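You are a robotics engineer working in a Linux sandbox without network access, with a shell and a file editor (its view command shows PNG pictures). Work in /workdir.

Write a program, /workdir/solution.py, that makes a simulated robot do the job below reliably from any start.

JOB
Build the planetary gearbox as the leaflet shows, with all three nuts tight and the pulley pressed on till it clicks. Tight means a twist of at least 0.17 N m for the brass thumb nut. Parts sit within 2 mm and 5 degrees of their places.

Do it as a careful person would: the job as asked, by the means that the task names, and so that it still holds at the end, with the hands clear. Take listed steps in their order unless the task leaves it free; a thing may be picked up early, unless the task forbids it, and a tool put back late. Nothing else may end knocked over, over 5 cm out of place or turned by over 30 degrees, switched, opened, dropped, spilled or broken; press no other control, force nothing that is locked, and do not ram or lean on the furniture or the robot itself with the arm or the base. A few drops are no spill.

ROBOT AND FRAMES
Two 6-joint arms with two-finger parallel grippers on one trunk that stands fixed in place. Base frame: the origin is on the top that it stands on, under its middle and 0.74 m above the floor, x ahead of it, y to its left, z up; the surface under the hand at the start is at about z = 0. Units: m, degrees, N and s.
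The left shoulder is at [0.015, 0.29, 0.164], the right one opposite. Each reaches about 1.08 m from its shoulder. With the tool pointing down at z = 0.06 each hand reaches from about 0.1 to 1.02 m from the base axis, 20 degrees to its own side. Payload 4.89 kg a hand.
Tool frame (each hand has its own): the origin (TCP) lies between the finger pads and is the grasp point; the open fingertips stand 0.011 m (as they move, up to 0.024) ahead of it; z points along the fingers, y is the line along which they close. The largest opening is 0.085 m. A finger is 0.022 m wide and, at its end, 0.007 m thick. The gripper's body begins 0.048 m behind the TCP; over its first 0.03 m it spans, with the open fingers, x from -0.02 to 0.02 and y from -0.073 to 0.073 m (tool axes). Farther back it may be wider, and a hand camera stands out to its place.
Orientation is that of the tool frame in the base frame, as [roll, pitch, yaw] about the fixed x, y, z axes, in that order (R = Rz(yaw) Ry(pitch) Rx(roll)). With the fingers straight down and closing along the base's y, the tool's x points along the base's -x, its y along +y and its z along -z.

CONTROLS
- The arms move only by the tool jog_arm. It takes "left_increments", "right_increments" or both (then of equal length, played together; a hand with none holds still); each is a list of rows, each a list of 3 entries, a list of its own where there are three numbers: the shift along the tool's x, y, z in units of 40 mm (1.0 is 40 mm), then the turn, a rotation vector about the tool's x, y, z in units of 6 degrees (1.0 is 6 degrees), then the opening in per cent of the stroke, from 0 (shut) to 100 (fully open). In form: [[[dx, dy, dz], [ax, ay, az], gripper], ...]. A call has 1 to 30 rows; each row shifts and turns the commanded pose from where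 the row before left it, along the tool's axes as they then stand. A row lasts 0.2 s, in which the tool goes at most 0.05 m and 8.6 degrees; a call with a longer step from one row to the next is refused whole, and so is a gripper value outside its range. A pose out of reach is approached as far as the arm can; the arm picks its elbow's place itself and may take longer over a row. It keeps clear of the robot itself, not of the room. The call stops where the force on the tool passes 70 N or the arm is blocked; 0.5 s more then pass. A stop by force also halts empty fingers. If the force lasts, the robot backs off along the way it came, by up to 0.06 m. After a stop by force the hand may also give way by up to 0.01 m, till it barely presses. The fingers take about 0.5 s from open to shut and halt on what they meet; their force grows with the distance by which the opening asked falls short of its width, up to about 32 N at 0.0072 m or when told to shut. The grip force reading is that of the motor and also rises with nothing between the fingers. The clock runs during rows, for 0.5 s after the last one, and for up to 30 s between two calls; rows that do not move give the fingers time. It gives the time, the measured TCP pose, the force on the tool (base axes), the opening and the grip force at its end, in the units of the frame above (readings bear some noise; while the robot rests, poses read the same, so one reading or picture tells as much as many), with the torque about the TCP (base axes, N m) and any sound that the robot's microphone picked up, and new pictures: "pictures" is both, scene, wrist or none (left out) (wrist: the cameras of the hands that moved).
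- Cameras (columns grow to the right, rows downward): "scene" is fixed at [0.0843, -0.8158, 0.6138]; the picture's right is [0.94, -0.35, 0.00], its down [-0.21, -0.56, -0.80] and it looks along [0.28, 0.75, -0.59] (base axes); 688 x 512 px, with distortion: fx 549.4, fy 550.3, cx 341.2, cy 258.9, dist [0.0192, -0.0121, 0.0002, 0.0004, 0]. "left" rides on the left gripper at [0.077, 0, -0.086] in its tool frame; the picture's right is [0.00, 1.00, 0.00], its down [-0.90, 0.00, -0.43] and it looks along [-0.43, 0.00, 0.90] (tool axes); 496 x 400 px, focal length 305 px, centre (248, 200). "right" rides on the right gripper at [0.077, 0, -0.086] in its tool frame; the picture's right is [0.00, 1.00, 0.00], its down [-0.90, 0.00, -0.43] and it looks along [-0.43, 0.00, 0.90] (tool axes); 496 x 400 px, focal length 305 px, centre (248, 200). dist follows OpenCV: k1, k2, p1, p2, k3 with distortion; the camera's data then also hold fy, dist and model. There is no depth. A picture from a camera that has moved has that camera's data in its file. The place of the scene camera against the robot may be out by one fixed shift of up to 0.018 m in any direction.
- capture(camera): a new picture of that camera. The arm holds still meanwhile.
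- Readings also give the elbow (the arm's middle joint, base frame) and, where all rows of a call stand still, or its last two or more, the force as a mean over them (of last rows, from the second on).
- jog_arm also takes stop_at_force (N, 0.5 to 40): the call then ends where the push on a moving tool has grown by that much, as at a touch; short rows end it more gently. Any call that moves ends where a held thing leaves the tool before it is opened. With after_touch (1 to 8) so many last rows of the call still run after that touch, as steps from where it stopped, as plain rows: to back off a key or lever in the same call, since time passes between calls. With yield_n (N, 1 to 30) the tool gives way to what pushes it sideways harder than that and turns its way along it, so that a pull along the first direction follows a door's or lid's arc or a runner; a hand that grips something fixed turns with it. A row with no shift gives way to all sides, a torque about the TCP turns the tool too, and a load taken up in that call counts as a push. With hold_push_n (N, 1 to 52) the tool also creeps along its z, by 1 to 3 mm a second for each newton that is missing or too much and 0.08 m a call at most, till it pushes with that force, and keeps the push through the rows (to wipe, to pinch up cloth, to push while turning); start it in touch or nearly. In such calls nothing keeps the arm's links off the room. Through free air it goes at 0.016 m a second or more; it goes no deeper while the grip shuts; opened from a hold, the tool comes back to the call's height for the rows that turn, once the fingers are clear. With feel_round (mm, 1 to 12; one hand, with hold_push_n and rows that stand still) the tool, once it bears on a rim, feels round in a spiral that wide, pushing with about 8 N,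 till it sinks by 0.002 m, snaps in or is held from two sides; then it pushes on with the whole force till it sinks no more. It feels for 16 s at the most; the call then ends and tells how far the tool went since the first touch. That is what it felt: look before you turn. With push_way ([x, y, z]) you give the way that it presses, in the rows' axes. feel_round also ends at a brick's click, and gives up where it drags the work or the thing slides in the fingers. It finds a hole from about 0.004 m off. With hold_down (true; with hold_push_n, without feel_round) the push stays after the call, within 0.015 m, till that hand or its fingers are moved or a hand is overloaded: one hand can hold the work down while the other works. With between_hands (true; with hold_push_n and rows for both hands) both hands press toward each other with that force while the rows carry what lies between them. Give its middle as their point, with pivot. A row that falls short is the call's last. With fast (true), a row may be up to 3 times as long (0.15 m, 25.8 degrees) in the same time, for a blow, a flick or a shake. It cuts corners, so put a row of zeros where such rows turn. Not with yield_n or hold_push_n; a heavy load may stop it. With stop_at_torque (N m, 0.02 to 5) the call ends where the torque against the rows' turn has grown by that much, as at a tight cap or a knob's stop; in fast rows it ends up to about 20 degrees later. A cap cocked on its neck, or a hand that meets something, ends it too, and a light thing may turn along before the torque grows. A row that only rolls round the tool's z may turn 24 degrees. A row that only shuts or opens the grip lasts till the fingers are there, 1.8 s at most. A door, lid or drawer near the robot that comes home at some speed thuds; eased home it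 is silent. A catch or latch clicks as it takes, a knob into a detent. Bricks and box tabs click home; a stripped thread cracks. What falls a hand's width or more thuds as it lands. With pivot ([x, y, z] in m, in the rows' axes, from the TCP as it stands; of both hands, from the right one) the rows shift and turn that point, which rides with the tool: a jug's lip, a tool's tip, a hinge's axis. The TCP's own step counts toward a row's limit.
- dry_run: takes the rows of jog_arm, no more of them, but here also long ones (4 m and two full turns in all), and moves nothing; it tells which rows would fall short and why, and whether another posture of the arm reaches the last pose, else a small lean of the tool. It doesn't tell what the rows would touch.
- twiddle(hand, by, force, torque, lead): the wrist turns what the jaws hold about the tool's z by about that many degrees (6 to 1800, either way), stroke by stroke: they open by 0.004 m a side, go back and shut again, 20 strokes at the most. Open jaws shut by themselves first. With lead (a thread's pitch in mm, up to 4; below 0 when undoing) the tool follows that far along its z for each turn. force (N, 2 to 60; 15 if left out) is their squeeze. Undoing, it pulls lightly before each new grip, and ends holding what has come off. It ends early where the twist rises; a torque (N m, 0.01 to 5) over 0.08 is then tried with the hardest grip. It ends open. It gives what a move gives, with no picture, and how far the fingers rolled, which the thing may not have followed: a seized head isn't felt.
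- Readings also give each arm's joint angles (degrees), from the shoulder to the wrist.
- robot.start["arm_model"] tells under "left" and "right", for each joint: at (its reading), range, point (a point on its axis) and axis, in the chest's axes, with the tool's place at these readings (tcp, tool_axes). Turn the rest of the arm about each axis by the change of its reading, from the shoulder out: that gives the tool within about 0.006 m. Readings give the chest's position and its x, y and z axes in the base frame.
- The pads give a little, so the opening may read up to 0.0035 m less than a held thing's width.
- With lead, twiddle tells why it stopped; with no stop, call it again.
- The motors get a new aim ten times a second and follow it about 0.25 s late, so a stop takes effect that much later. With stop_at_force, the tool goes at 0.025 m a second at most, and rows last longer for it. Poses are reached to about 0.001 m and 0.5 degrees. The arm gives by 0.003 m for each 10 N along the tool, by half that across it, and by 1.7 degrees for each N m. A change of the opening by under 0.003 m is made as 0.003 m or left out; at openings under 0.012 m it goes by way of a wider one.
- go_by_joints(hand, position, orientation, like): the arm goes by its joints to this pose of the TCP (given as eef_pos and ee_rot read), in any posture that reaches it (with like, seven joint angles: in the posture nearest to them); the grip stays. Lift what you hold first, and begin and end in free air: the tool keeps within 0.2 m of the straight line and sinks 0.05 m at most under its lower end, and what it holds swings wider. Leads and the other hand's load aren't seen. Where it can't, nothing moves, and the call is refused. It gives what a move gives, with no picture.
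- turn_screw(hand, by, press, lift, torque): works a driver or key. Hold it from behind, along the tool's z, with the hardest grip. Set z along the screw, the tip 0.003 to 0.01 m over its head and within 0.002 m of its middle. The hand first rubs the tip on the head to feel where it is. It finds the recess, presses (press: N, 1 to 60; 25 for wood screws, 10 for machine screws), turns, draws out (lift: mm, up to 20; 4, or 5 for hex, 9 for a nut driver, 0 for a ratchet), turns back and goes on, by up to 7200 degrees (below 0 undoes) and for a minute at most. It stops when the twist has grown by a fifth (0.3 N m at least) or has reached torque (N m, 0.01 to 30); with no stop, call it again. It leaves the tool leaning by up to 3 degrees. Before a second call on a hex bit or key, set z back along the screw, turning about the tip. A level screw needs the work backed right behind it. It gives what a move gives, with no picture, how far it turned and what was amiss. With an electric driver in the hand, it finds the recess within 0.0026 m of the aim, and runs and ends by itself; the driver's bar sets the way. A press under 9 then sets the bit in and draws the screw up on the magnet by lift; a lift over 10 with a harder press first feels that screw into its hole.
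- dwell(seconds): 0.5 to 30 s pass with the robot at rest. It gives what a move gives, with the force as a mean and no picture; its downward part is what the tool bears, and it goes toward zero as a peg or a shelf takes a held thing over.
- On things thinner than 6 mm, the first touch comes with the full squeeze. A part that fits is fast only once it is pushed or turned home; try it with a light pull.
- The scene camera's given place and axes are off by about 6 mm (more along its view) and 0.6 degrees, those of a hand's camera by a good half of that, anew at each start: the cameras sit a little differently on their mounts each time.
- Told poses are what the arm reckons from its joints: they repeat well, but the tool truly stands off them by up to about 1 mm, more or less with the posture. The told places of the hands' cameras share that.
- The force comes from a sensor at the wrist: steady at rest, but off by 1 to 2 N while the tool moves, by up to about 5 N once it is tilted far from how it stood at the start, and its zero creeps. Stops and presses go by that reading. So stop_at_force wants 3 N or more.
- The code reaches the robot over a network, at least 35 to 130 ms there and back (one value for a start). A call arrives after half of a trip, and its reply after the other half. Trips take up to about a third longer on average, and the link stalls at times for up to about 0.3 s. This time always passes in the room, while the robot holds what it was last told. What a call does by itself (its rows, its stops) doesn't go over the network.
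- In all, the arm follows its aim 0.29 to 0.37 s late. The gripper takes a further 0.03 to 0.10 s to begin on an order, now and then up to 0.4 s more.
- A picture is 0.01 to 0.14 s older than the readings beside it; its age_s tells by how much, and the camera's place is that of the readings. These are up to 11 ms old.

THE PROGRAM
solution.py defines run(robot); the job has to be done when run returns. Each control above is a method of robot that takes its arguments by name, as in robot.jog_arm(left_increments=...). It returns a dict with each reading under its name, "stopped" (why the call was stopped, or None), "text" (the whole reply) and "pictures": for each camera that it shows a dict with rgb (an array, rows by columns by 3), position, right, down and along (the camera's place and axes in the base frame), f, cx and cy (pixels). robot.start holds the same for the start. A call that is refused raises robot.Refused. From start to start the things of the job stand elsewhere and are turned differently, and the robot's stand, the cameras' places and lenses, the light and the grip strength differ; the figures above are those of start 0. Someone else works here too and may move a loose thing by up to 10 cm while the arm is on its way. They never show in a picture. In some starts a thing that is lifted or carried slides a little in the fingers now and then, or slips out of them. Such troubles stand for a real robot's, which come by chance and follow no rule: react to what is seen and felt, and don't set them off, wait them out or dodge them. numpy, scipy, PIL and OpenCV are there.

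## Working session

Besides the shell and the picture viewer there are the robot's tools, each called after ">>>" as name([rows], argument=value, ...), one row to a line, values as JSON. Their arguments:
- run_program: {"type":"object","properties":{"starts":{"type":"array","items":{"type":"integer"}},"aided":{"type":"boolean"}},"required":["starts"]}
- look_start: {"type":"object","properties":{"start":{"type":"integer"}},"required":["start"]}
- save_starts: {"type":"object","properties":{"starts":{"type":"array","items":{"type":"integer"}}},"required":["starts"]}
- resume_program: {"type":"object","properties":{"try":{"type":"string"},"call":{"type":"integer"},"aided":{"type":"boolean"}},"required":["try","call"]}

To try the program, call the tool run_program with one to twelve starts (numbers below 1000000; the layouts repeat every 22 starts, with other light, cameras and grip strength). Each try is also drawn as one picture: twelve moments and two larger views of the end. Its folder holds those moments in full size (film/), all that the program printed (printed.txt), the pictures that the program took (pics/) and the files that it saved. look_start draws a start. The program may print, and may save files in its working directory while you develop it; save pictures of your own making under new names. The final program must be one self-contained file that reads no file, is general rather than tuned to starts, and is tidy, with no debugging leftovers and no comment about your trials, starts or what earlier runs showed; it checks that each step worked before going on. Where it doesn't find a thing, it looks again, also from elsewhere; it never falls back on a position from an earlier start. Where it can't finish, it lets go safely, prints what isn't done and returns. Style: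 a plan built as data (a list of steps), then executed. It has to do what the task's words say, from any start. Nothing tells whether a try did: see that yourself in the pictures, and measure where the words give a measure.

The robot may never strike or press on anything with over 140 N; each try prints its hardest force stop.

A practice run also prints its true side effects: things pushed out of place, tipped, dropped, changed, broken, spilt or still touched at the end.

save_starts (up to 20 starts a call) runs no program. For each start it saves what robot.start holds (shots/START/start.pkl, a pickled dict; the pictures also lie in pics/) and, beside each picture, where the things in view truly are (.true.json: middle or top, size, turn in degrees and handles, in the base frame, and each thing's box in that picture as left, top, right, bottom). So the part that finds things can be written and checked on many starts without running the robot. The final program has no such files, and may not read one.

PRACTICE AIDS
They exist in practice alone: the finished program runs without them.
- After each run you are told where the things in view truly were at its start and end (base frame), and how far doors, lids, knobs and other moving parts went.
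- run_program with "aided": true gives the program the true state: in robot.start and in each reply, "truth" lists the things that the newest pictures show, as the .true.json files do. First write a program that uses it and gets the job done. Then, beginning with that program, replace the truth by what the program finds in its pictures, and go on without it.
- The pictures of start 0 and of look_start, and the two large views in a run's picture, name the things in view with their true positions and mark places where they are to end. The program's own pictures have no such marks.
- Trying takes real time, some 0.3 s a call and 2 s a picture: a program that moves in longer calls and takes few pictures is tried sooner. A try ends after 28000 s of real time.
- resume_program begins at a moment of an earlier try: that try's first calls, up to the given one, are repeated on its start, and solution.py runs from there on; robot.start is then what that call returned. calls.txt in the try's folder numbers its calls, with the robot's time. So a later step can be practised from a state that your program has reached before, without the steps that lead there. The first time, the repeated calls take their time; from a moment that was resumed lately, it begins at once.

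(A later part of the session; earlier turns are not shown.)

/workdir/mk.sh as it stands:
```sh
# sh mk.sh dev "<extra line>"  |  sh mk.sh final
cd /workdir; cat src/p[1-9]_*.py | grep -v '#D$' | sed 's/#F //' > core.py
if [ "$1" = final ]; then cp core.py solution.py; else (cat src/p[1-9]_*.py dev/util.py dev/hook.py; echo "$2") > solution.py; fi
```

```bash
cd /workdir && cat src/p6_build.py dev/util.py dev/hook.py
```

```text
# ---------------------------------------------------------------- the plan

@dataclass(frozen=True)
class Step:
    """One part to fit. Heights are above the housing's foot: seat is that of the part's foot when it is home,
    entry that at which it can first meet the gearbox. The fingertips hold it tip above its foot."""
    kind: str
    action: str
    tip: float
    seat: float = 0.0
    entry: float = 0.0
    place: tuple = (0.0, 0.0)
    rides_on: str = "housing"


PLAN = [
    Step("housing", "stand", 16),
    Step("large bearing", "seat", 6.8, 8, 14),
    Step("carrier", "seat", 30.5, 1, 20),
    *[Step("pin", "seat", 14, 24, 30, tuple(hole), "carrier") for hole in PIN_HOLES],
    Step("ring gear", "seat", 3, 30, 69),
    *[Step("planet gear", "seat", 14.5, 30, 54, tuple(hole), "carrier") for hole in PIN_HOLES],
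    Step("sun gear", "seat", 27, 30, 43),
    Step("cover", "seat", 19.5, 44, 89),
    *[Step("thumb nut", "screw", 5.5, 62, 69, tuple(stud)) for stud in STUDS],
    Step("small bearing", "seat", 5.8, 67, 89),
    Step("pulley", "press", 1.5, 77, 89),
]
ATTEMPTS = 10
NUT_TORQUE = 0.25


class Gearbox(Table):
    """Carries out the steps of the plan."""

    def part(self, kind):
        return next(thing for thing in self.built if thing.kind == kind)

    def all_of(self, *kinds):
        return [thing for thing in self.built if thing.kind in kinds]

    def shift(self, things, moved):
        """Moves things of the gearbox as a fit has moved the first of them."""
        motion = moved.pose @ inv(things[0].pose)
        for thing in things:
            thing.pose = motion @ thing.pose

    def measure(self, view):
        """Brings the gearbox's place, and the turn of its carrier, up to date; tells whether it was found."""
        held = [self.load.at(view.tool @ self.load.pose)] if self.load else []
        top = self.all_of(*FLANGED)[-1]
        others = held + [thing for thing in self.built if thing is not top]
        moved, = fit([search(top, view, spread((5, 5), step=1), (-2, 0, 2), others)], [view], others=others)
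        score = edge_score(moved, view, others)
        LOG("gearbox by", top.kind, fmt(inv(top.pose) @ moved.pose), round(score, 2))  #D
        if score < 0.4:
            return False
        self.shift([top] + others[len(held):], moved)
        if self.all_of("carrier") and not self.all_of("cover"):
            rotor = self.all_of("carrier", "pin", "planet gear")
            others = held + [thing for thing in self.built if thing not in rotor]
            marks = self.all_of("carrier", "pin")
            turns = [rotor[0].pose @ frame(yaw=turn) @ inv(rotor[0].pose) for turn in range(-30, 31, 2)]
            best = max(turns, key=lambda turn: sum(
                edge_score(t.at(turn @ t.pose), view, others) for t in marks) - abs(yaw_of(turn)) / 300)
            moved = fit([t.at(best @ t.pose) for t in marks], [view], (0.5, 0.5, 0, 0, 0, 3), others + rotor[len(marks):])
            self.shift(rotor, moved[0])
            LOG("carrier", fmt(inv(self.built[0].pose) @ rotor[0].pose))  #D
            for planet in self.all_of("planet gear"):
                around = held + [thing for thing in self.built if thing is not planet]
                planet.pose = search(planet, view, spread((1, 1)), np.arange(-12, 12, 1.5), around).pose
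        return True

    def seat_of(self, step):
        """The pose in which the part is home; gears are turned so that their teeth mesh."""
        housing = self.built[0].pose
        place = apply(self.part(step.rides_on).pose, [*step.place, 0])[:2]
        yaw = yaw_of(housing)
        if step.kind == "planet gear":
            bearing = heading(place - housing[:2, 3])
            yaw = bearing - (bearing - yaw_of(self.part("ring gear").pose) - 90) * RING_TEETH / PLANET_TEETH
        if step.kind == "sun gear":
            phases = []
            for planet in self.all_of("planet gear"):
                bearing = heading((planet.pose - housing)[:2, 3])
                facing = yaw_of(planet.pose) - bearing - 180
                phases.append(SUN_TEETH * bearing + 180 - facing * PLANET_TEETH)
            LOG("sun phases", wrap(np.array(phases)).round())  #D
            yaw = heading(unit(np.array(phases)).sum(0)) / SUN_TEETH
        return frame(*place, step.seat, yaw)

    def fitting_pose(self, arm, seat, load, width):
        """Of the turns at which the part is the same, the seat that leaves the hand most room; None if there is none."""
        points, rated = self.obstacles(), []
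        for turn in np.arange(0, 360, load.shape.period or 10):
            turned = seat @ frame(yaw=turn)
            tool = turned @ inv(load.pose)
            if arm.suits(tool):
                apart = arm.clearance(tool, width + 7, points)[0]
                twist = arm.polar(tool)[3]
                rated.append((min(apart, 6) - abs(twist) / 100 - abs(twist - arm.polar(arm.tool)[3]) / 100, turned))
        return max(rated, key=lambda r: r[0])[1] if rated else None

    def fitters(self, step):
        """The arms that can work at the step's seat."""
        seat = self.seat_of(step)
        return [arm for arm in self.arms if arm.suits(tool_down(*seat[:3, 3], arm.plane(seat[:2, 3] - arm.base) + 180))]

    def held_in(self, view):
        """Measures how the part sits in the fingers; tells whether it has stayed as it was taken."""
        expected = self.load.at(view.tool @ self.load.pose)
        spin = 3 if expected.shape.period else 0
        near, = fit([search(expected, view, spread((1.5,), [view.tool[:3, 0]]))], [view], (1, 1, 0.7, 1, 1, spin))
        shifts = spread((6, 8), view.tool[:3, ::2].T) + 4 * view.tool[:3, 2]
        far, = fit([search(expected, view, shifts)], [view], (1, 1, 1, 4, 4, spin))
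        scores = [edge_score(thing, view) for thing in (near, far)]
        LOG("held", fmt(self.load.pose), "near", fmt(inv(view.tool) @ near.pose), "far", fmt(inv(view.tool) @ far.pose), np.round(scores, 2))  #D
        if scores[1] > max(scores[0] + 0.15, 0.45):
            self.load = self.load.at(inv(view.tool) @ far.pose)
            return norm(far.middle - expected.middle) < 2.5 and lean_of(far.pose) < 3
        if scores[0] > 0.45:
            level = frame(*near.pose[:3, 3], yaw_of(near.pose))
            self.load = self.load.at(inv(view.tool) @ (near.pose if near.shape.radius > 30 else level))
        return True

    def line_up(self, step):
        """Carries the part over its seat; gives the tool's pose for the part at home, or None if it has slid."""
        arm = self.arm
        top = max(thing.skin[:, 2].max() for thing in self.built) + 16
        seat = self.fitting_pose(arm, self.seat_of(step), self.load, self.width)
        tool = raised(seat, top - step.seat) @ inv(self.load.pose)
        station = tool_down(*self.built[0].middle[:2], tool[2, 3], yaw_of(tool))
        behind = station @ frame(-max(40, self.load.shape.radius + 20))
        view = self.look_from(behind if arm.suits(behind) else station)
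        if not self.held_in(view):
            return None
        if not self.measure(view):
            self.find_gearbox()
            return None
        seat = self.fitting_pose(arm, self.seat_of(step), self.load, self.width)
        home = seat @ inv(self.load.pose)
        above = raised(home, step.entry - step.seat + 8)
        arm.move(*arm.sweep(arm.tool, raised(home, arm.tool[2, 3] - home[2, 3]), 24), raised(above, 5), step=25)
        arm.settle(above)
        self.check_load()
        return home

    def find_gearbox(self):
        """Looks for the gearbox from higher up, after it was not where it had been."""
        housing = self.built[0]
        out = housing.middle[:2] - self.arm.base
        view = self.look_from(tool_down(*housing.middle[:2], 260, self.arm.plane(out) + 180) @ frame(-30))
        if not self.measure(view):
            for found in detect(view, ["housing"], self.fixed + self.loose)[:1]:
                turn = wrap(yaw_of(housing.pose) - yaw_of(found.pose), 120) + yaw_of(found.pose) - yaw_of(housing.pose)
                self.shift(self.built, found.at(found.pose @ frame(yaw=-turn)))

    def lower(self, home, level, force=6):
        """Lowers the part till it bears; gives how far it then stands above the level."""
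        arm = self.arm
        arm.jog(raised(arm.tool, home[2, 3] + level - 3 - arm.tool[2, 3]), step=1.8, stop_at_force=force)
        self.check_load()
        LOG("lowered", fmt(inv(home) @ arm.tool), arm.read("wrist_force"), said(arm))  #D
        return arm.tool[2, 3] - home[2, 3] - level

    def work_in(self, home, level=0.0):
        """Lowers the part to that level above its home, feeling for the way in if it catches; tells whether it got there."""
        arm = self.arm
        if self.lower(home, level) < 1.8:
            return True
        arm.jog(rest=3, hold_push_n=12, feel_round=3)
        LOG("felt", fmt(inv(home) @ arm.tool), said(arm))  #D
        if self.lower(home, level, 10) < 1.8:
            return True
        if self.load.shape.period:
            axis = arm.tool @ self.load.pose
            swing = 9 if self.load.shape.period < 100 else 2
            arm.jog(*[axis @ frame(yaw=a * swing) @ inv(self.load.pose) for a in (1, -1, 0)], turn=swing / 4, hold_push_n=6)
            LOG("twisted", fmt(inv(home) @ arm.tool), said(arm))  #D
            return self.lower(home, level, 10) < 1.8
        return False

    def seat(self, step, home):
        return self.work_in(home)

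    def screw(self, step, home):
        """Runs the nut down its stud and tightens it."""
        arm = self.arm
        if not self.work_in(home, step.entry - step.seat - 1):
            return False
        for _ in range(6):
            reply = arm.call("twiddle", hand=arm.side, by=1800, force=15, torque=NUT_TORQUE, lead=1.0)
            arm.opening = arm.gap
            LOG("twiddled", fmt(inv(home) @ arm.tool), said(arm))  #D
            if "hold nothing" in reply["text"]:
                self.check_load()
            if "twist" in reply["text"]:
                return True
            arm.move(raised(arm.tool, max(home[2, 3] - arm.tool[2, 3], 0)))
        raise Trouble("the nut turns without getting tight")

    def press(self, step, home):
        """Presses the pulley onto the shaft."""
        arm = self.arm
        self.lower(home, 0)
        arm.jog(rest=3, hold_push_n=35, feel_round=2)
        LOG("pressed", fmt(inv(home) @ arm.tool), arm.read("wrist_force"), said(arm))  #D
        return True

    def confirm(self, step, placed):
        """Looks whether the part sits in its seat, and adds it to the gearbox."""
        arm = self.arm
        self.built.append(placed)
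        station = tool_down(*self.built[0].middle[:2], 0, yaw_of(arm.tool)) @ frame(-25)
        view = self.look_from(raised(station, max(placed.skin[:, 2].max(), 50) + 75))
        self.measure(view)
        others = self.built[:-1]
        seen, = fit([placed], [view], (1, 1, 1.5, 1, 1, 5 if placed.shape.period else 0), others)
        LOG("placed", fmt(inv(placed.pose) @ seen.pose), round(edge_score(seen, view, others), 2), truth_of(arm, placed))  #D

    def fit_part(self, step):
        """One attempt at a step; tells whether the part is now home."""
        fitters = self.fitters(step)
        if not self.take(step.kind, step.tip, fitters):
            return False
        for _ in range(2):
            home = self.line_up(step)
            if home is None:
                break
            placed = self.load.at(home @ self.load.pose)
            if getattr(self, step.action)(step, home):
                self.let_go(max(self.width + 7, self.arm.opening), step.entry + placed.shape.height - step.seat - step.tip + 5)
                self.confirm(step, placed)
                return True
            self.arm.move(raised(self.arm.tool, step.entry - step.seat + 15), step=6)
        self.put_aside()
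        return False

    def stand_housing(self, step):
        """One attempt at having the housing stand where both hands can work on it."""
        housing = self.candidate("housing")
        if min(norm(housing.middle[:2] - arm.base) for arm in self.arms) > 290 and housing.middle[0] > 170:
            self.loose.remove(housing)
            self.built.append(housing)
            return True
        self.take("housing", step.tip, self.arms)
        if self.load:
            self.set_down(np.eye(4), self.arms, roomy=True)
        return False

    def put_aside(self):
        """Sets down what the hand holds."""
        if self.load:
            self.set_down(on_table(self.load.shape, np.eye(4)), [self.arm])

    def carry_out(self, step):
        attempt = self.stand_housing if step.action == "stand" else self.fit_part
        trouble = "it would not go in"
        for _ in range(ATTEMPTS):
            try:
                self.put_aside()
                if attempt(step):
                    return
            except (Trouble, self.arm.robot.Refused) as error:
                trouble = error
                print(f"{step.kind}: {error}; trying again")
        raise Missing(trouble)

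    def withdraw(self):
        """Sets down what is held and takes the hand away."""
        for action in (self.put_aside, self.park):
            try:
                action()
            except (Trouble, self.arm.robot.Refused) as error:
                print(f"while withdrawing: {error}")


def run(robot):
    gearbox, remaining = Gearbox(robot), list(PLAN)
    gearbox, remaining = HOOK(gearbox, remaining)  #D
    try:
        if not gearbox.loose:  #D
            gearbox.look_around()  #D
        #F gearbox.look_around()
        while remaining:
            SAVE(gearbox, remaining)  #D
            gearbox.carry_out(remaining[0])
            remaining.pop(0)
    except (Trouble, Missing, robot.Refused) as error:
        print(f"Stopped: {error}. Not done: {', '.join(step.kind for step in remaining)}.")
    gearbox.withdraw()
    if not remaining:
        print("The gearbox is built.")
import pickle,sys
NAMES={'gearbox housing':'housing','planet carrier':'carrier','planet pin':'pin','gearbox cover':'cover','brass thumb nut':'thumb nut','belt pulley':'pulley'}
def truths(tr):
    out=[]
    for t in tr:
        k=NAMES.get(t['name'],t['name']); p=frame(t['centre'][0]*1000,t['centre'][1]*1000,t['foot_top_z'][0]*1000,t['yaw'])
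        if k in('housing','ring gear','cover'): p=p@frame(0,-5.7)
        if k=='carrier': p=p@frame(0,6.7)
        out.append((k,p))
    return out
def fmt(p):
    r,pi,y=Rotation.from_matrix(p[:3,:3]).as_euler('xyz',degrees=True)
    return '(%.2f %.2f %.2f | r%.1f p%.1f y%.1f)'%(*p[:3,3],wrap(r,180),pi,y)

import pickle,sys,time,traceback
RESUME=None; STOP=99; SKIP=()
_G={}
def LOG(*a):
    print('[%d %.0fs]'%(_G['robot'].n,_G['rd'].get('time_s',0)),*a,file=_G['log'])
def said(arm): return [l[:150] for l in arm.readings['text'].split('\n') if not l.startswith(('left','right','time','chest','pictures'))]
def truth_of(arm,t):
    c=[q for q in arm.readings.get('truth',[]) if NAMES.get(q['name'],q['name'])==t.kind]
    if c: q=min(c,key=lambda q:norm(np.array(q['centre'][:2])*1000-t.middle[:2])); return q['centre'],q['foot_top_z'],q['yaw'],q['tilt']
def HOOK(g,rem):
    _G.update(robot=g.arm.robot,rd=g.arm.readings,views=[])
    if RESUME:
        S=pickle.load(open(RESUME,'rb')); g.arm.robot.n=S['n']; rem=rem[S['k']:]
        for k in('fixed','loose','built'): setattr(g,k,[Thing(*t) for t in S[k]])
        for a in g.arms: a.mount,a.opening=S[a.side]
        g.arm=g.arms[S['arm']]
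    return g,[s for s in rem if PLAN.index(s) not in SKIP]
def SAVE(g,rem):
    k=PLAN.index(rem[0]); LOG('=====',k,rem[0].kind)
    pickle.dump(dict(n=_G['robot'].n,k=k,arm=g.arms.index(g.arm),**{a.side:(a.mount,a.opening) for a in g.arms},**{n:[(t.kind,t.pose,t.score,t.detail) for t in getattr(g,n)] for n in('fixed','loose','built')}),open('state%d.pkl'%k,'wb'))
    if k>=STOP: raise Missing('dev stop')
_look=Arm.look
def look(self,*p,**o):
    v=_look(self,*p,**o); _G['views'].append((_G['robot'].n,self.side,v.rgb,v.tool,v.mount,v.gap,self.readings.get('truth'))); return v
Arm.look=look
_run=run
def run(robot):
    _G['log']=open('log.txt','w',buffering=1); r=Counting(robot)
    if RESUME: r.start=dict(r.start,arm_model=pickle.load(open('/workdir/shots/0/start.pkl','rb'))['arm_model'])
    global print
    import builtins
    def print(*a,**k):
        if 'file' not in k: LOG('PRINT',*a)
        builtins.print(*a,**k)
    try: _run(r)
    except Exception: traceback.print_exc(file=_G['log']); raise
    finally: pickle.dump(_G['views'],open('views.pkl','wb'))
```

```bash
cd /workdir && grep -rn "class Counting" dev src solution.py; tail -5 solution.py; ls runs; cat dev/base.py | head -50
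```

```text
dev/t2.py:1:class Counting:
        builtins.print(*a,**k)
    try: _run(r)
    except Exception: traceback.print_exc(file=_G['log']); raise
    finally: pickle.dump(_G['views'],open('views.pkl','wb'))

002_start1
004_start0
005_start0
006_start10
007_start1
008_start1
009_start2
010_start17
011_start17
012_start110
012_start111
012_start112
012_start113
012_start114
012_start115
012_start116
012_start117
012_start118
012_start119
012_start120
import numpy as np, cv2, json, time
from scipy.spatial.transform import Rotation as Rot

def down(yaw, pitch=0.0):
    """tool pointing down; tool x has heading yaw (deg)"""
    return (Rot.from_euler('z', yaw, degrees=True) * Rot.from_euler('y', pitch, degrees=True) * Rot.from_euler('x', 180, degrees=True)).as_matrix()

class Bot:
    def __init__(s, robot):
        s.r = robot; s.last = robot.start; s.grip = {'left': 100, 'right': 100}
        for h in s.grip:
            s.grip[h] = min(100, s.last[h+'_grip_width']/0.085*100) if s.last[h+'_grasp_force'] < 5 else 0
    def pos(s, h): return np.array(s.last[h + '_eef_pos'], float)
    def rot(s, h): return Rot.from_euler('xyz', s.last[h + '_ee_rot'], degrees=True).as_matrix()
    def rows(s, h, way, grip=None, step=0.045, turn=8):
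        p, R = s.pos(h), s.rot(h); rows = []
        if grip is not None: s.grip[h] = grip
        for q, Q in way:
            q = np.array(q, float); Q = R if Q is None else Q
            rv = Rot.from_matrix(R.T @ Q).as_rotvec(degrees=True)
            n = int(max(1, np.ceil(np.linalg.norm(q - p) / step), np.ceil(np.linalg.norm(rv) / turn)))
            d = (q - p) / n
            for i in range(n):
                rows.append([list(R.T @ d / 0.04), list(rv / n / 6), s.grip[h]])
                R = R @ Rot.from_rotvec(rv / n, degrees=True).as_matrix()
            p = q
        return rows
    def move(s, h, way, grip=None, step=0.045, turn=8, **kw):
        rows = s.rows(h, way, grip, step, turn)
        while rows:
            s.last = s.r.jog_arm(**{h + '_increments': rows[:30]}, **kw); rows = rows[30:]
            if s.last['stopped']: print('STOPPED', s.last['stopped']); break
        return s.last
    def still(s, h, grip=None, n=1, **kw):
        if grip is not None: s.grip[h] = grip
        s.last = s.r.jog_arm(**{h + '_increments': [[[0,0,0],[0,0,0],s.grip[h]]]*n}, **kw); return s.last
    def shot(s, h):
        s.cap = s.r.capture(camera=h); return s.cap['pictures'][h]
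    def show(s,h,tag=''):
        l=s.last
        print(tag,l['time_s'],l[h+'_eef_pos'],l[h+'_ee_rot'],'F',l[h+'_wrist_force'],'T',l[h+'_wrist_torque'],'w',l[h+'_grip_width'],l[h+'_grasp_force'],l['stopped'])
CAM = np.array([0.077, 0, -0.086]); ALONG = np.array([-0.43, 0, 0.903])
def tcp_for_view(target, R, dist):
    return np.array(target) - R @ ALONG * dist - R @ CAM
```

```bash
cd /workdir && sed -n 1,20p dev/t2.py
```

```text
class Counting:
    def __init__(s,r): s.r=r; s.start=r.start; s.Refused=r.Refused; s.n=0; s.log=[]
    def __getattr__(s,k):
        def f(**kw):
            s.n+=1; return getattr(s.r,k)(**kw)
        return f
# kind, seat, width, tip height, entry z, preferred tool yaws in the housing frame
def plan():
    P=[('large bearing',frame(0,0,7.2),42,6.6,13.3,(30,90,150,210,270,330))]
    P+=[('carrier',frame(0,0,0),10,31,19.2,None)]
    P+=[('pin',frame(*c,23),8,14,30,(a,a+180)) for a,c in zip(PIN_ANGLES,PIN_HOLES)]
    P+=[('ring gear',frame(0,0,29),23,3,69,None)]
    P+=[('planet gear',frame(*c,30),18,14.5,53,(a,a+180)) for a,c in zip(PIN_ANGLES,PIN_HOLES)]
    P+=[('sun gear',frame(0,0,30),12,27,42,(30,90,150,210,270,330))]
    P+=[('cover',frame(0,0,44),42,19.5,89,None)]
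    P+=[('thumb nut',frame(*c,62),22,5.5,69,(a,a+180)) for a,c in zip(STUD_ANGLES,STUDS)]
    P+=[('small bearing',frame(0,0,67),32,5.7,89,(30,90,150,210,270,330))]
    P+=[('pulley',frame(0,0,77),34,1.0,89,(30,90,150,210,270,330))]
    return P
def clearance(tool,gap,pts):
```

```bash
cd /workdir && sed -n 1,6p dev/t2.py >> dev/util.py && sh mk.sh dev "" && python -c "import solution" && echo ok
```

```text
ok
```

>>> run_program(starts=[17,1,2,5], aided=true)

```text
start 17: the program ran to its end; ended at 231 s after 72 calls; force stops 0; side effects: none; picture: runs/013_start17/film.png
truly, at the start (base frame, m): gearbox housing middle [0.259, 0.051, 0.034], turned -91.0 degrees; large bearing middle [0.13, -0.045, 0.006], turned -62.0 degrees; planet carrier middle [0.047, 0.086, 0.021], turned -1.0 degrees; planet pin middle [0.175, 0.078, 0.015], turned 137.0 degrees; planet gear middle [0.162, 0.132, 0.011], turned -30.0 degrees; planet pin middle [0.507, 0.397, 0.015], turned -118.0 degrees; planet gear middle [0.421, 0.339, 0.011], turned -94.0 degrees; planet pin middle [0.376, -0.038, 0.015], turned 116.0 degrees; planet gear middle [0.416, 0.235, 0.011], turned 66.0 degrees; ring gear middle [0.387, -0.129, 0.007], turned -172.0 degrees; sun gear middle [0.208, -0.123, 0.03], turned 77.0 degrees; gearbox cover middle [0.475, -0.289, 0.014], turned 137.0 degrees; small bearing middle [0.178, -0.237, 0.005], turned 142.0 degrees; brass thumb nut middle [0.436, 0.123, 0.007], turned -42.0 degrees; brass thumb nut middle [0.366, 0.056, 0.007], turned -95.0 degrees; brass thumb nut middle [0.211, -0.049, 0.007], turned 3.0 degrees
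truly, at the end (base frame, m): gearbox housing middle [0.259, 0.051, 0.034], turned -91.0 degrees; large bearing middle [0.253, 0.051, 0.014], turned -67.0 degrees; planet carrier middle [0.047, 0.086, 0.021], turned -1.0 degrees; planet pin middle [0.175, 0.078, 0.015], turned 137.0 degrees; planet gear middle [0.162, 0.132, 0.011], turned -30.0 degrees; planet pin middle [0.507, 0.397, 0.015], turned -118.0 degrees; planet gear middle [0.421, 0.339, 0.011], turned -94.0 degrees; planet pin middle [0.376, -0.038, 0.015], turned 116.0 degrees; planet gear middle [0.416, 0.235, 0.011], turned 66.0 degrees; ring gear middle [0.387, -0.129, 0.007], turned -172.0 degrees; sun gear middle [0.208, -0.123, 0.03], turned 77.0 degrees; gearbox cover middle [0.475, -0.289, 0.014], turned 137.0 degrees; small bearing middle [0.178, -0.237, 0.005], turned 142.0 degrees; brass thumb nut middle [0.436, 0.123, 0.007], turned -42.0 degrees; brass thumb nut middle [0.366, 0.056, 0.007], turned -95.0 degrees; brass thumb nut middle [0.211, -0.049, 0.007], turned 3.0 degrees
carrier: the carrier is not where it was; trying again
carrier: the carrier is not where it was; trying again
carrier: the carrier is not where it was; trying again
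carrier: the carrier is not where it was; trying again
carrier: the carrier is not where it was; trying again
carrier: the carrier is not where it was; trying again
carrier: the carrier is not where it was; trying again
carrier: the carrier is not where it was; trying again
carrier: the carrier is not where it was; trying again
carrier: the carrier is not where it was; trying again
Stopped: the carrier is not where it was. Not done: carrier, pin, pin, pin, ring gear, planet gear, planet gear, planet gear, sun gear, cover, thumb nut, thumb nut, thumb nut, small bearing, pulley.

start 1: the program ran to its end; ended at 1424 s after 415 calls; force stops 0; side effects: none; picture: runs/013_start1/film.png
truly, at the start (base frame, m): gearbox housing middle [0.308, 0.028, 0.034], turned -92.0 degrees; large bearing middle [0.186, 0.104, 0.006], turned -12.0 degrees; planet carrier middle [0.191, 0.299, 0.021], turned -38.0 degrees; planet pin middle [0.126, 0.129, 0.015], turned -146.0 degrees; planet gear middle [0.211, -0.115, 0.011], turned 88.0 degrees; planet pin middle [0.408, -0.033, 0.015], turned -52.0 degrees; planet gear middle [0.426, 0.138, 0.011], turned -25.0 degrees; planet pin middle [0.366, -0.064, 0.015], turned -11.0 degrees; planet gear middle [0.364, 0.365, 0.011], turned 120.0 degrees; ring gear middle [0.314, -0.146, 0.007], turned -97.0 degrees; sun gear middle [0.126, 0.041, 0.03], turned -17.0 degrees; gearbox cover middle [0.249, -0.302, 0.014], turned -166.0 degrees; small bearing middle [0.494, -0.333, 0.005], turned -47.0 degrees; brass thumb nut middle [0.397, 0.041, 0.007], turned 61.0 degrees; brass thumb nut middle [0.433, -0.232, 0.007], turned -175.0 degrees; brass thumb nut middle [0.442, -0.068, 0.007], turned -103.0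 degrees
truly, at the end (base frame, m): gearbox housing middle [0.307, 0.027, 0.034], turned -92.0 degrees; planet carrier middle [0.295, 0.026, 0.022], turned -85.0 degrees; planet pin middle [0.313, 0.051, 0.039], turned -61.0 degrees; planet gear middle [0.313, 0.051, 0.041], turned 94.0 degrees; planet pin middle [0.317, 0.005, 0.039], turned -52.0 degrees; planet gear middle [0.275, 0.024, 0.041], turned -52.0 degrees; planet pin middle [0.275, 0.024, 0.039], turned -7.0 degrees; planet gear middle [0.317, 0.005, 0.041], turned 69.0 degrees; ring gear middle [0.307, 0.027, 0.037], turned -92.0 degrees; sun gear middle [0.301, 0.026, 0.06], turned -28.0 degrees; gearbox cover middle [0.307, 0.027, 0.058], turned -92.0 degrees; small bearing middle [0.301, 0.027, 0.071], turned 17.0 degrees; brass thumb nut middle [0.273, -0.019, 0.069], turned 39.0 degrees; brass thumb nut middle [0.276, 0.075, 0.069], turned -164.0 degrees; brass thumb nut middle [0.355, 0.025, 0.069], turned 107.0 degrees; belt pulley middle [0.301, 0.026, 0.086], turned 95.0 degrees
planet gear: the fingers did not get hold of the planet gear; trying again
planet gear: the planet gear is not where it was; trying again
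planet gear: the planet gear slipped out of the fingers; trying again
planet gear: the planet gear is not where it was; trying again
thumb nut: the thumb nut slipped out of the fingers; trying again
The gearbox is built.

start 2: the program ran to its end; ended at 263 s after 66 calls; force stops 0; side effects: none; picture: runs/013_start2/film.png
truly, at the start (base frame, m): gearbox housing middle [0.301, -0.03, 0.034], turned -90.0 degrees; large bearing middle [0.202, 0.043, 0.006], turned 5.0 degrees; planet carrier middle [0.13, 0.128, 0.021], turned 51.0 degrees; planet pin middle [0.386, -0.069, 0.015], turned -99.0 degrees; planet gear middle [0.459, 0.012, 0.011], turned 50.0 degrees; planet pin middle [0.404, -0.034, 0.015], turned -177.0 degrees; planet gear middle [0.395, 0.133, 0.011], turned 94.0 degrees; planet pin middle [0.24, 0.268, 0.015], turned -39.0 degrees; planet gear middle [0.399, 0.255, 0.011], turned 115.0 degrees; ring gear middle [0.346, -0.173, 0.007], turned 107.0 degrees; sun gear middle [0.101, -0.092, 0.03], turned -10.0 degrees; gearbox cover middle [0.298, -0.36, 0.014], turned 165.0 degrees; small bearing middle [0.224, -0.136, 0.005], turned -1.0 degrees; brass thumb nut middle [0.169, -0.01, 0.007], turned -167.0 degrees; brass thumb nut middle [0.172, -0.297, 0.007], turned 120.0 degrees; brass thumb nut middle [0.149, -0.121, 0.007], turned 127.0 degrees
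truly, at the end (base frame, m): gearbox housing middle [0.301, -0.03, 0.034], turned -90.0 degrees; large bearing middle [0.202, 0.043, 0.006], turned 5.0 degrees; planet carrier middle [0.13, 0.128, 0.021], turned 51.0 degrees; planet pin middle [0.386, -0.069, 0.015], turned -99.0 degrees; planet gear middle [0.459, 0.012, 0.011], turned 50.0 degrees; planet pin middle [0.404, -0.034, 0.015], turned -177.0 degrees; planet gear middle [0.395, 0.133, 0.011], turned 94.0 degrees; planet pin middle [0.24, 0.268, 0.015], turned -39.0 degrees; planet gear middle [0.399, 0.255, 0.011], turned 115.0 degrees; ring gear middle [0.346, -0.173, 0.007], turned 107.0 degrees; sun gear middle [0.101, -0.092, 0.03], turned -10.0 degrees; gearbox cover middle [0.298, -0.36, 0.014], turned 165.0 degrees; small bearing middle [0.224, -0.136, 0.005], turned -1.0 degrees; brass thumb nut middle [0.169, -0.01, 0.007], turned -167.0 degrees; brass thumb nut middle [0.149, -0.121, 0.007], turned 127.0 degrees; belt pulley middle [0.459, -0.148, 0.008], turned 16.0 degrees
Stopped: the right hand's camera could not be calibrated. Not done: housing, large bearing, carrier, pin, pin, pin, ring gear, planet gear, planet gear, planet gear, sun gear, cover, thumb nut, thumb nut, thumb nut, small bearing, pulley.

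start 5: the program ran to its end; ended at 529 s after 273 calls; force stops 0; side effects: none; picture: runs/013_start5/film.png
truly, at the start (base frame, m): gearbox housing middle [0.328, -0.001, 0.034], turned 96.0 degrees; large bearing middle [0.189, -0.059, 0.006], turned 176.0 degrees; planet carrier middle [0.211, 0.352, 0.021], turned -29.0 degrees; planet pin middle [0.42, -0.036, 0.015], turned 41.0 degrees; planet gear middle [0.379, 0.339, 0.011], turned 134.0 degrees; planet pin middle [0.385, 0.236, 0.015], turned 38.0 degrees; planet gear middle [0.381, 0.191, 0.011], turned -113.0 degrees; planet pin middle [0.438, 0.309, 0.015], turned 173.0 degrees; planet gear middle [0.143, 0.232, 0.011], turned -28.0 degrees; ring gear middle [0.126, 0.123, 0.007], turned -167.0 degrees; sun gear middle [0.055, -0.184, 0.03], turned -110.0 degrees; gearbox cover middle [0.315, -0.323, 0.014], turned -23.0 degrees; small bearing middle [0.399, -0.136, 0.005], turned -179.0 degrees; brass thumb nut middle [0.343, -0.152, 0.007], turned 140.0 degrees; brass thumb nut middle [0.436, 0.074, 0.007], turned 43.0 degrees; brass thumb nut middle [0.343, 0.1, 0.007], turned -34.0 degrees
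truly, at the end (base frame, m): gearbox housing middle [0.328, -0.001, 0.034], turned 96.0 degrees; planet carrier middle [0.329, 0.005, 0.022], turned -142.0 degrees; planet gear middle [0.317, 0.021, 0.041], turned 74.0 degrees; planet gear middle [0.36, 0.003, 0.041], turned -140.0 degrees; planet gear middle [0.323, -0.026, 0.041], turned -21.0 degrees; ring gear middle [0.337, -0.005, 0.037], turned -144.0 degrees; sun gear middle [0.055, -0.184, 0.03], turned -110.0 degrees; gearbox cover middle [0.315, -0.323, 0.014], turned -23.0 degrees; small bearing middle [0.399, -0.136, 0.005], turned -179.0 degrees; brass thumb nut middle [0.343, -0.152, 0.007], turned 140.0 degrees; brass thumb nut middle [0.436, 0.074, 0.007], turned 43.0 degrees; brass thumb nut middle [0.343, 0.1, 0.007], turned -34.0 degrees; belt pulley middle [0.571, -0.183, 0.008], turned -179.0 degrees
planet gear: the planet gear slipped out of the fingers; trying again
planet gear: the planet gear is not where it was; trying again
sun gear: the left arm fell short; trying again
sun gear: the left arm fell short; trying again
sun gear: the left arm fell short; trying again
sun gear: the left arm fell short; trying again
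sun gear: the left arm fell short; trying again
sun gear: the left arm fell short; trying again
sun gear: the left arm fell short; trying again
sun gear: the left arm fell short; trying again
sun gear: the left arm fell short; trying again
sun gear: the left arm fell short; trying again
Stopped: the left arm fell short. Not done: sun gear, cover, thumb nut, thumb nut, thumb nut, small bearing, pulley.
while withdrawing: the left arm fell short
```

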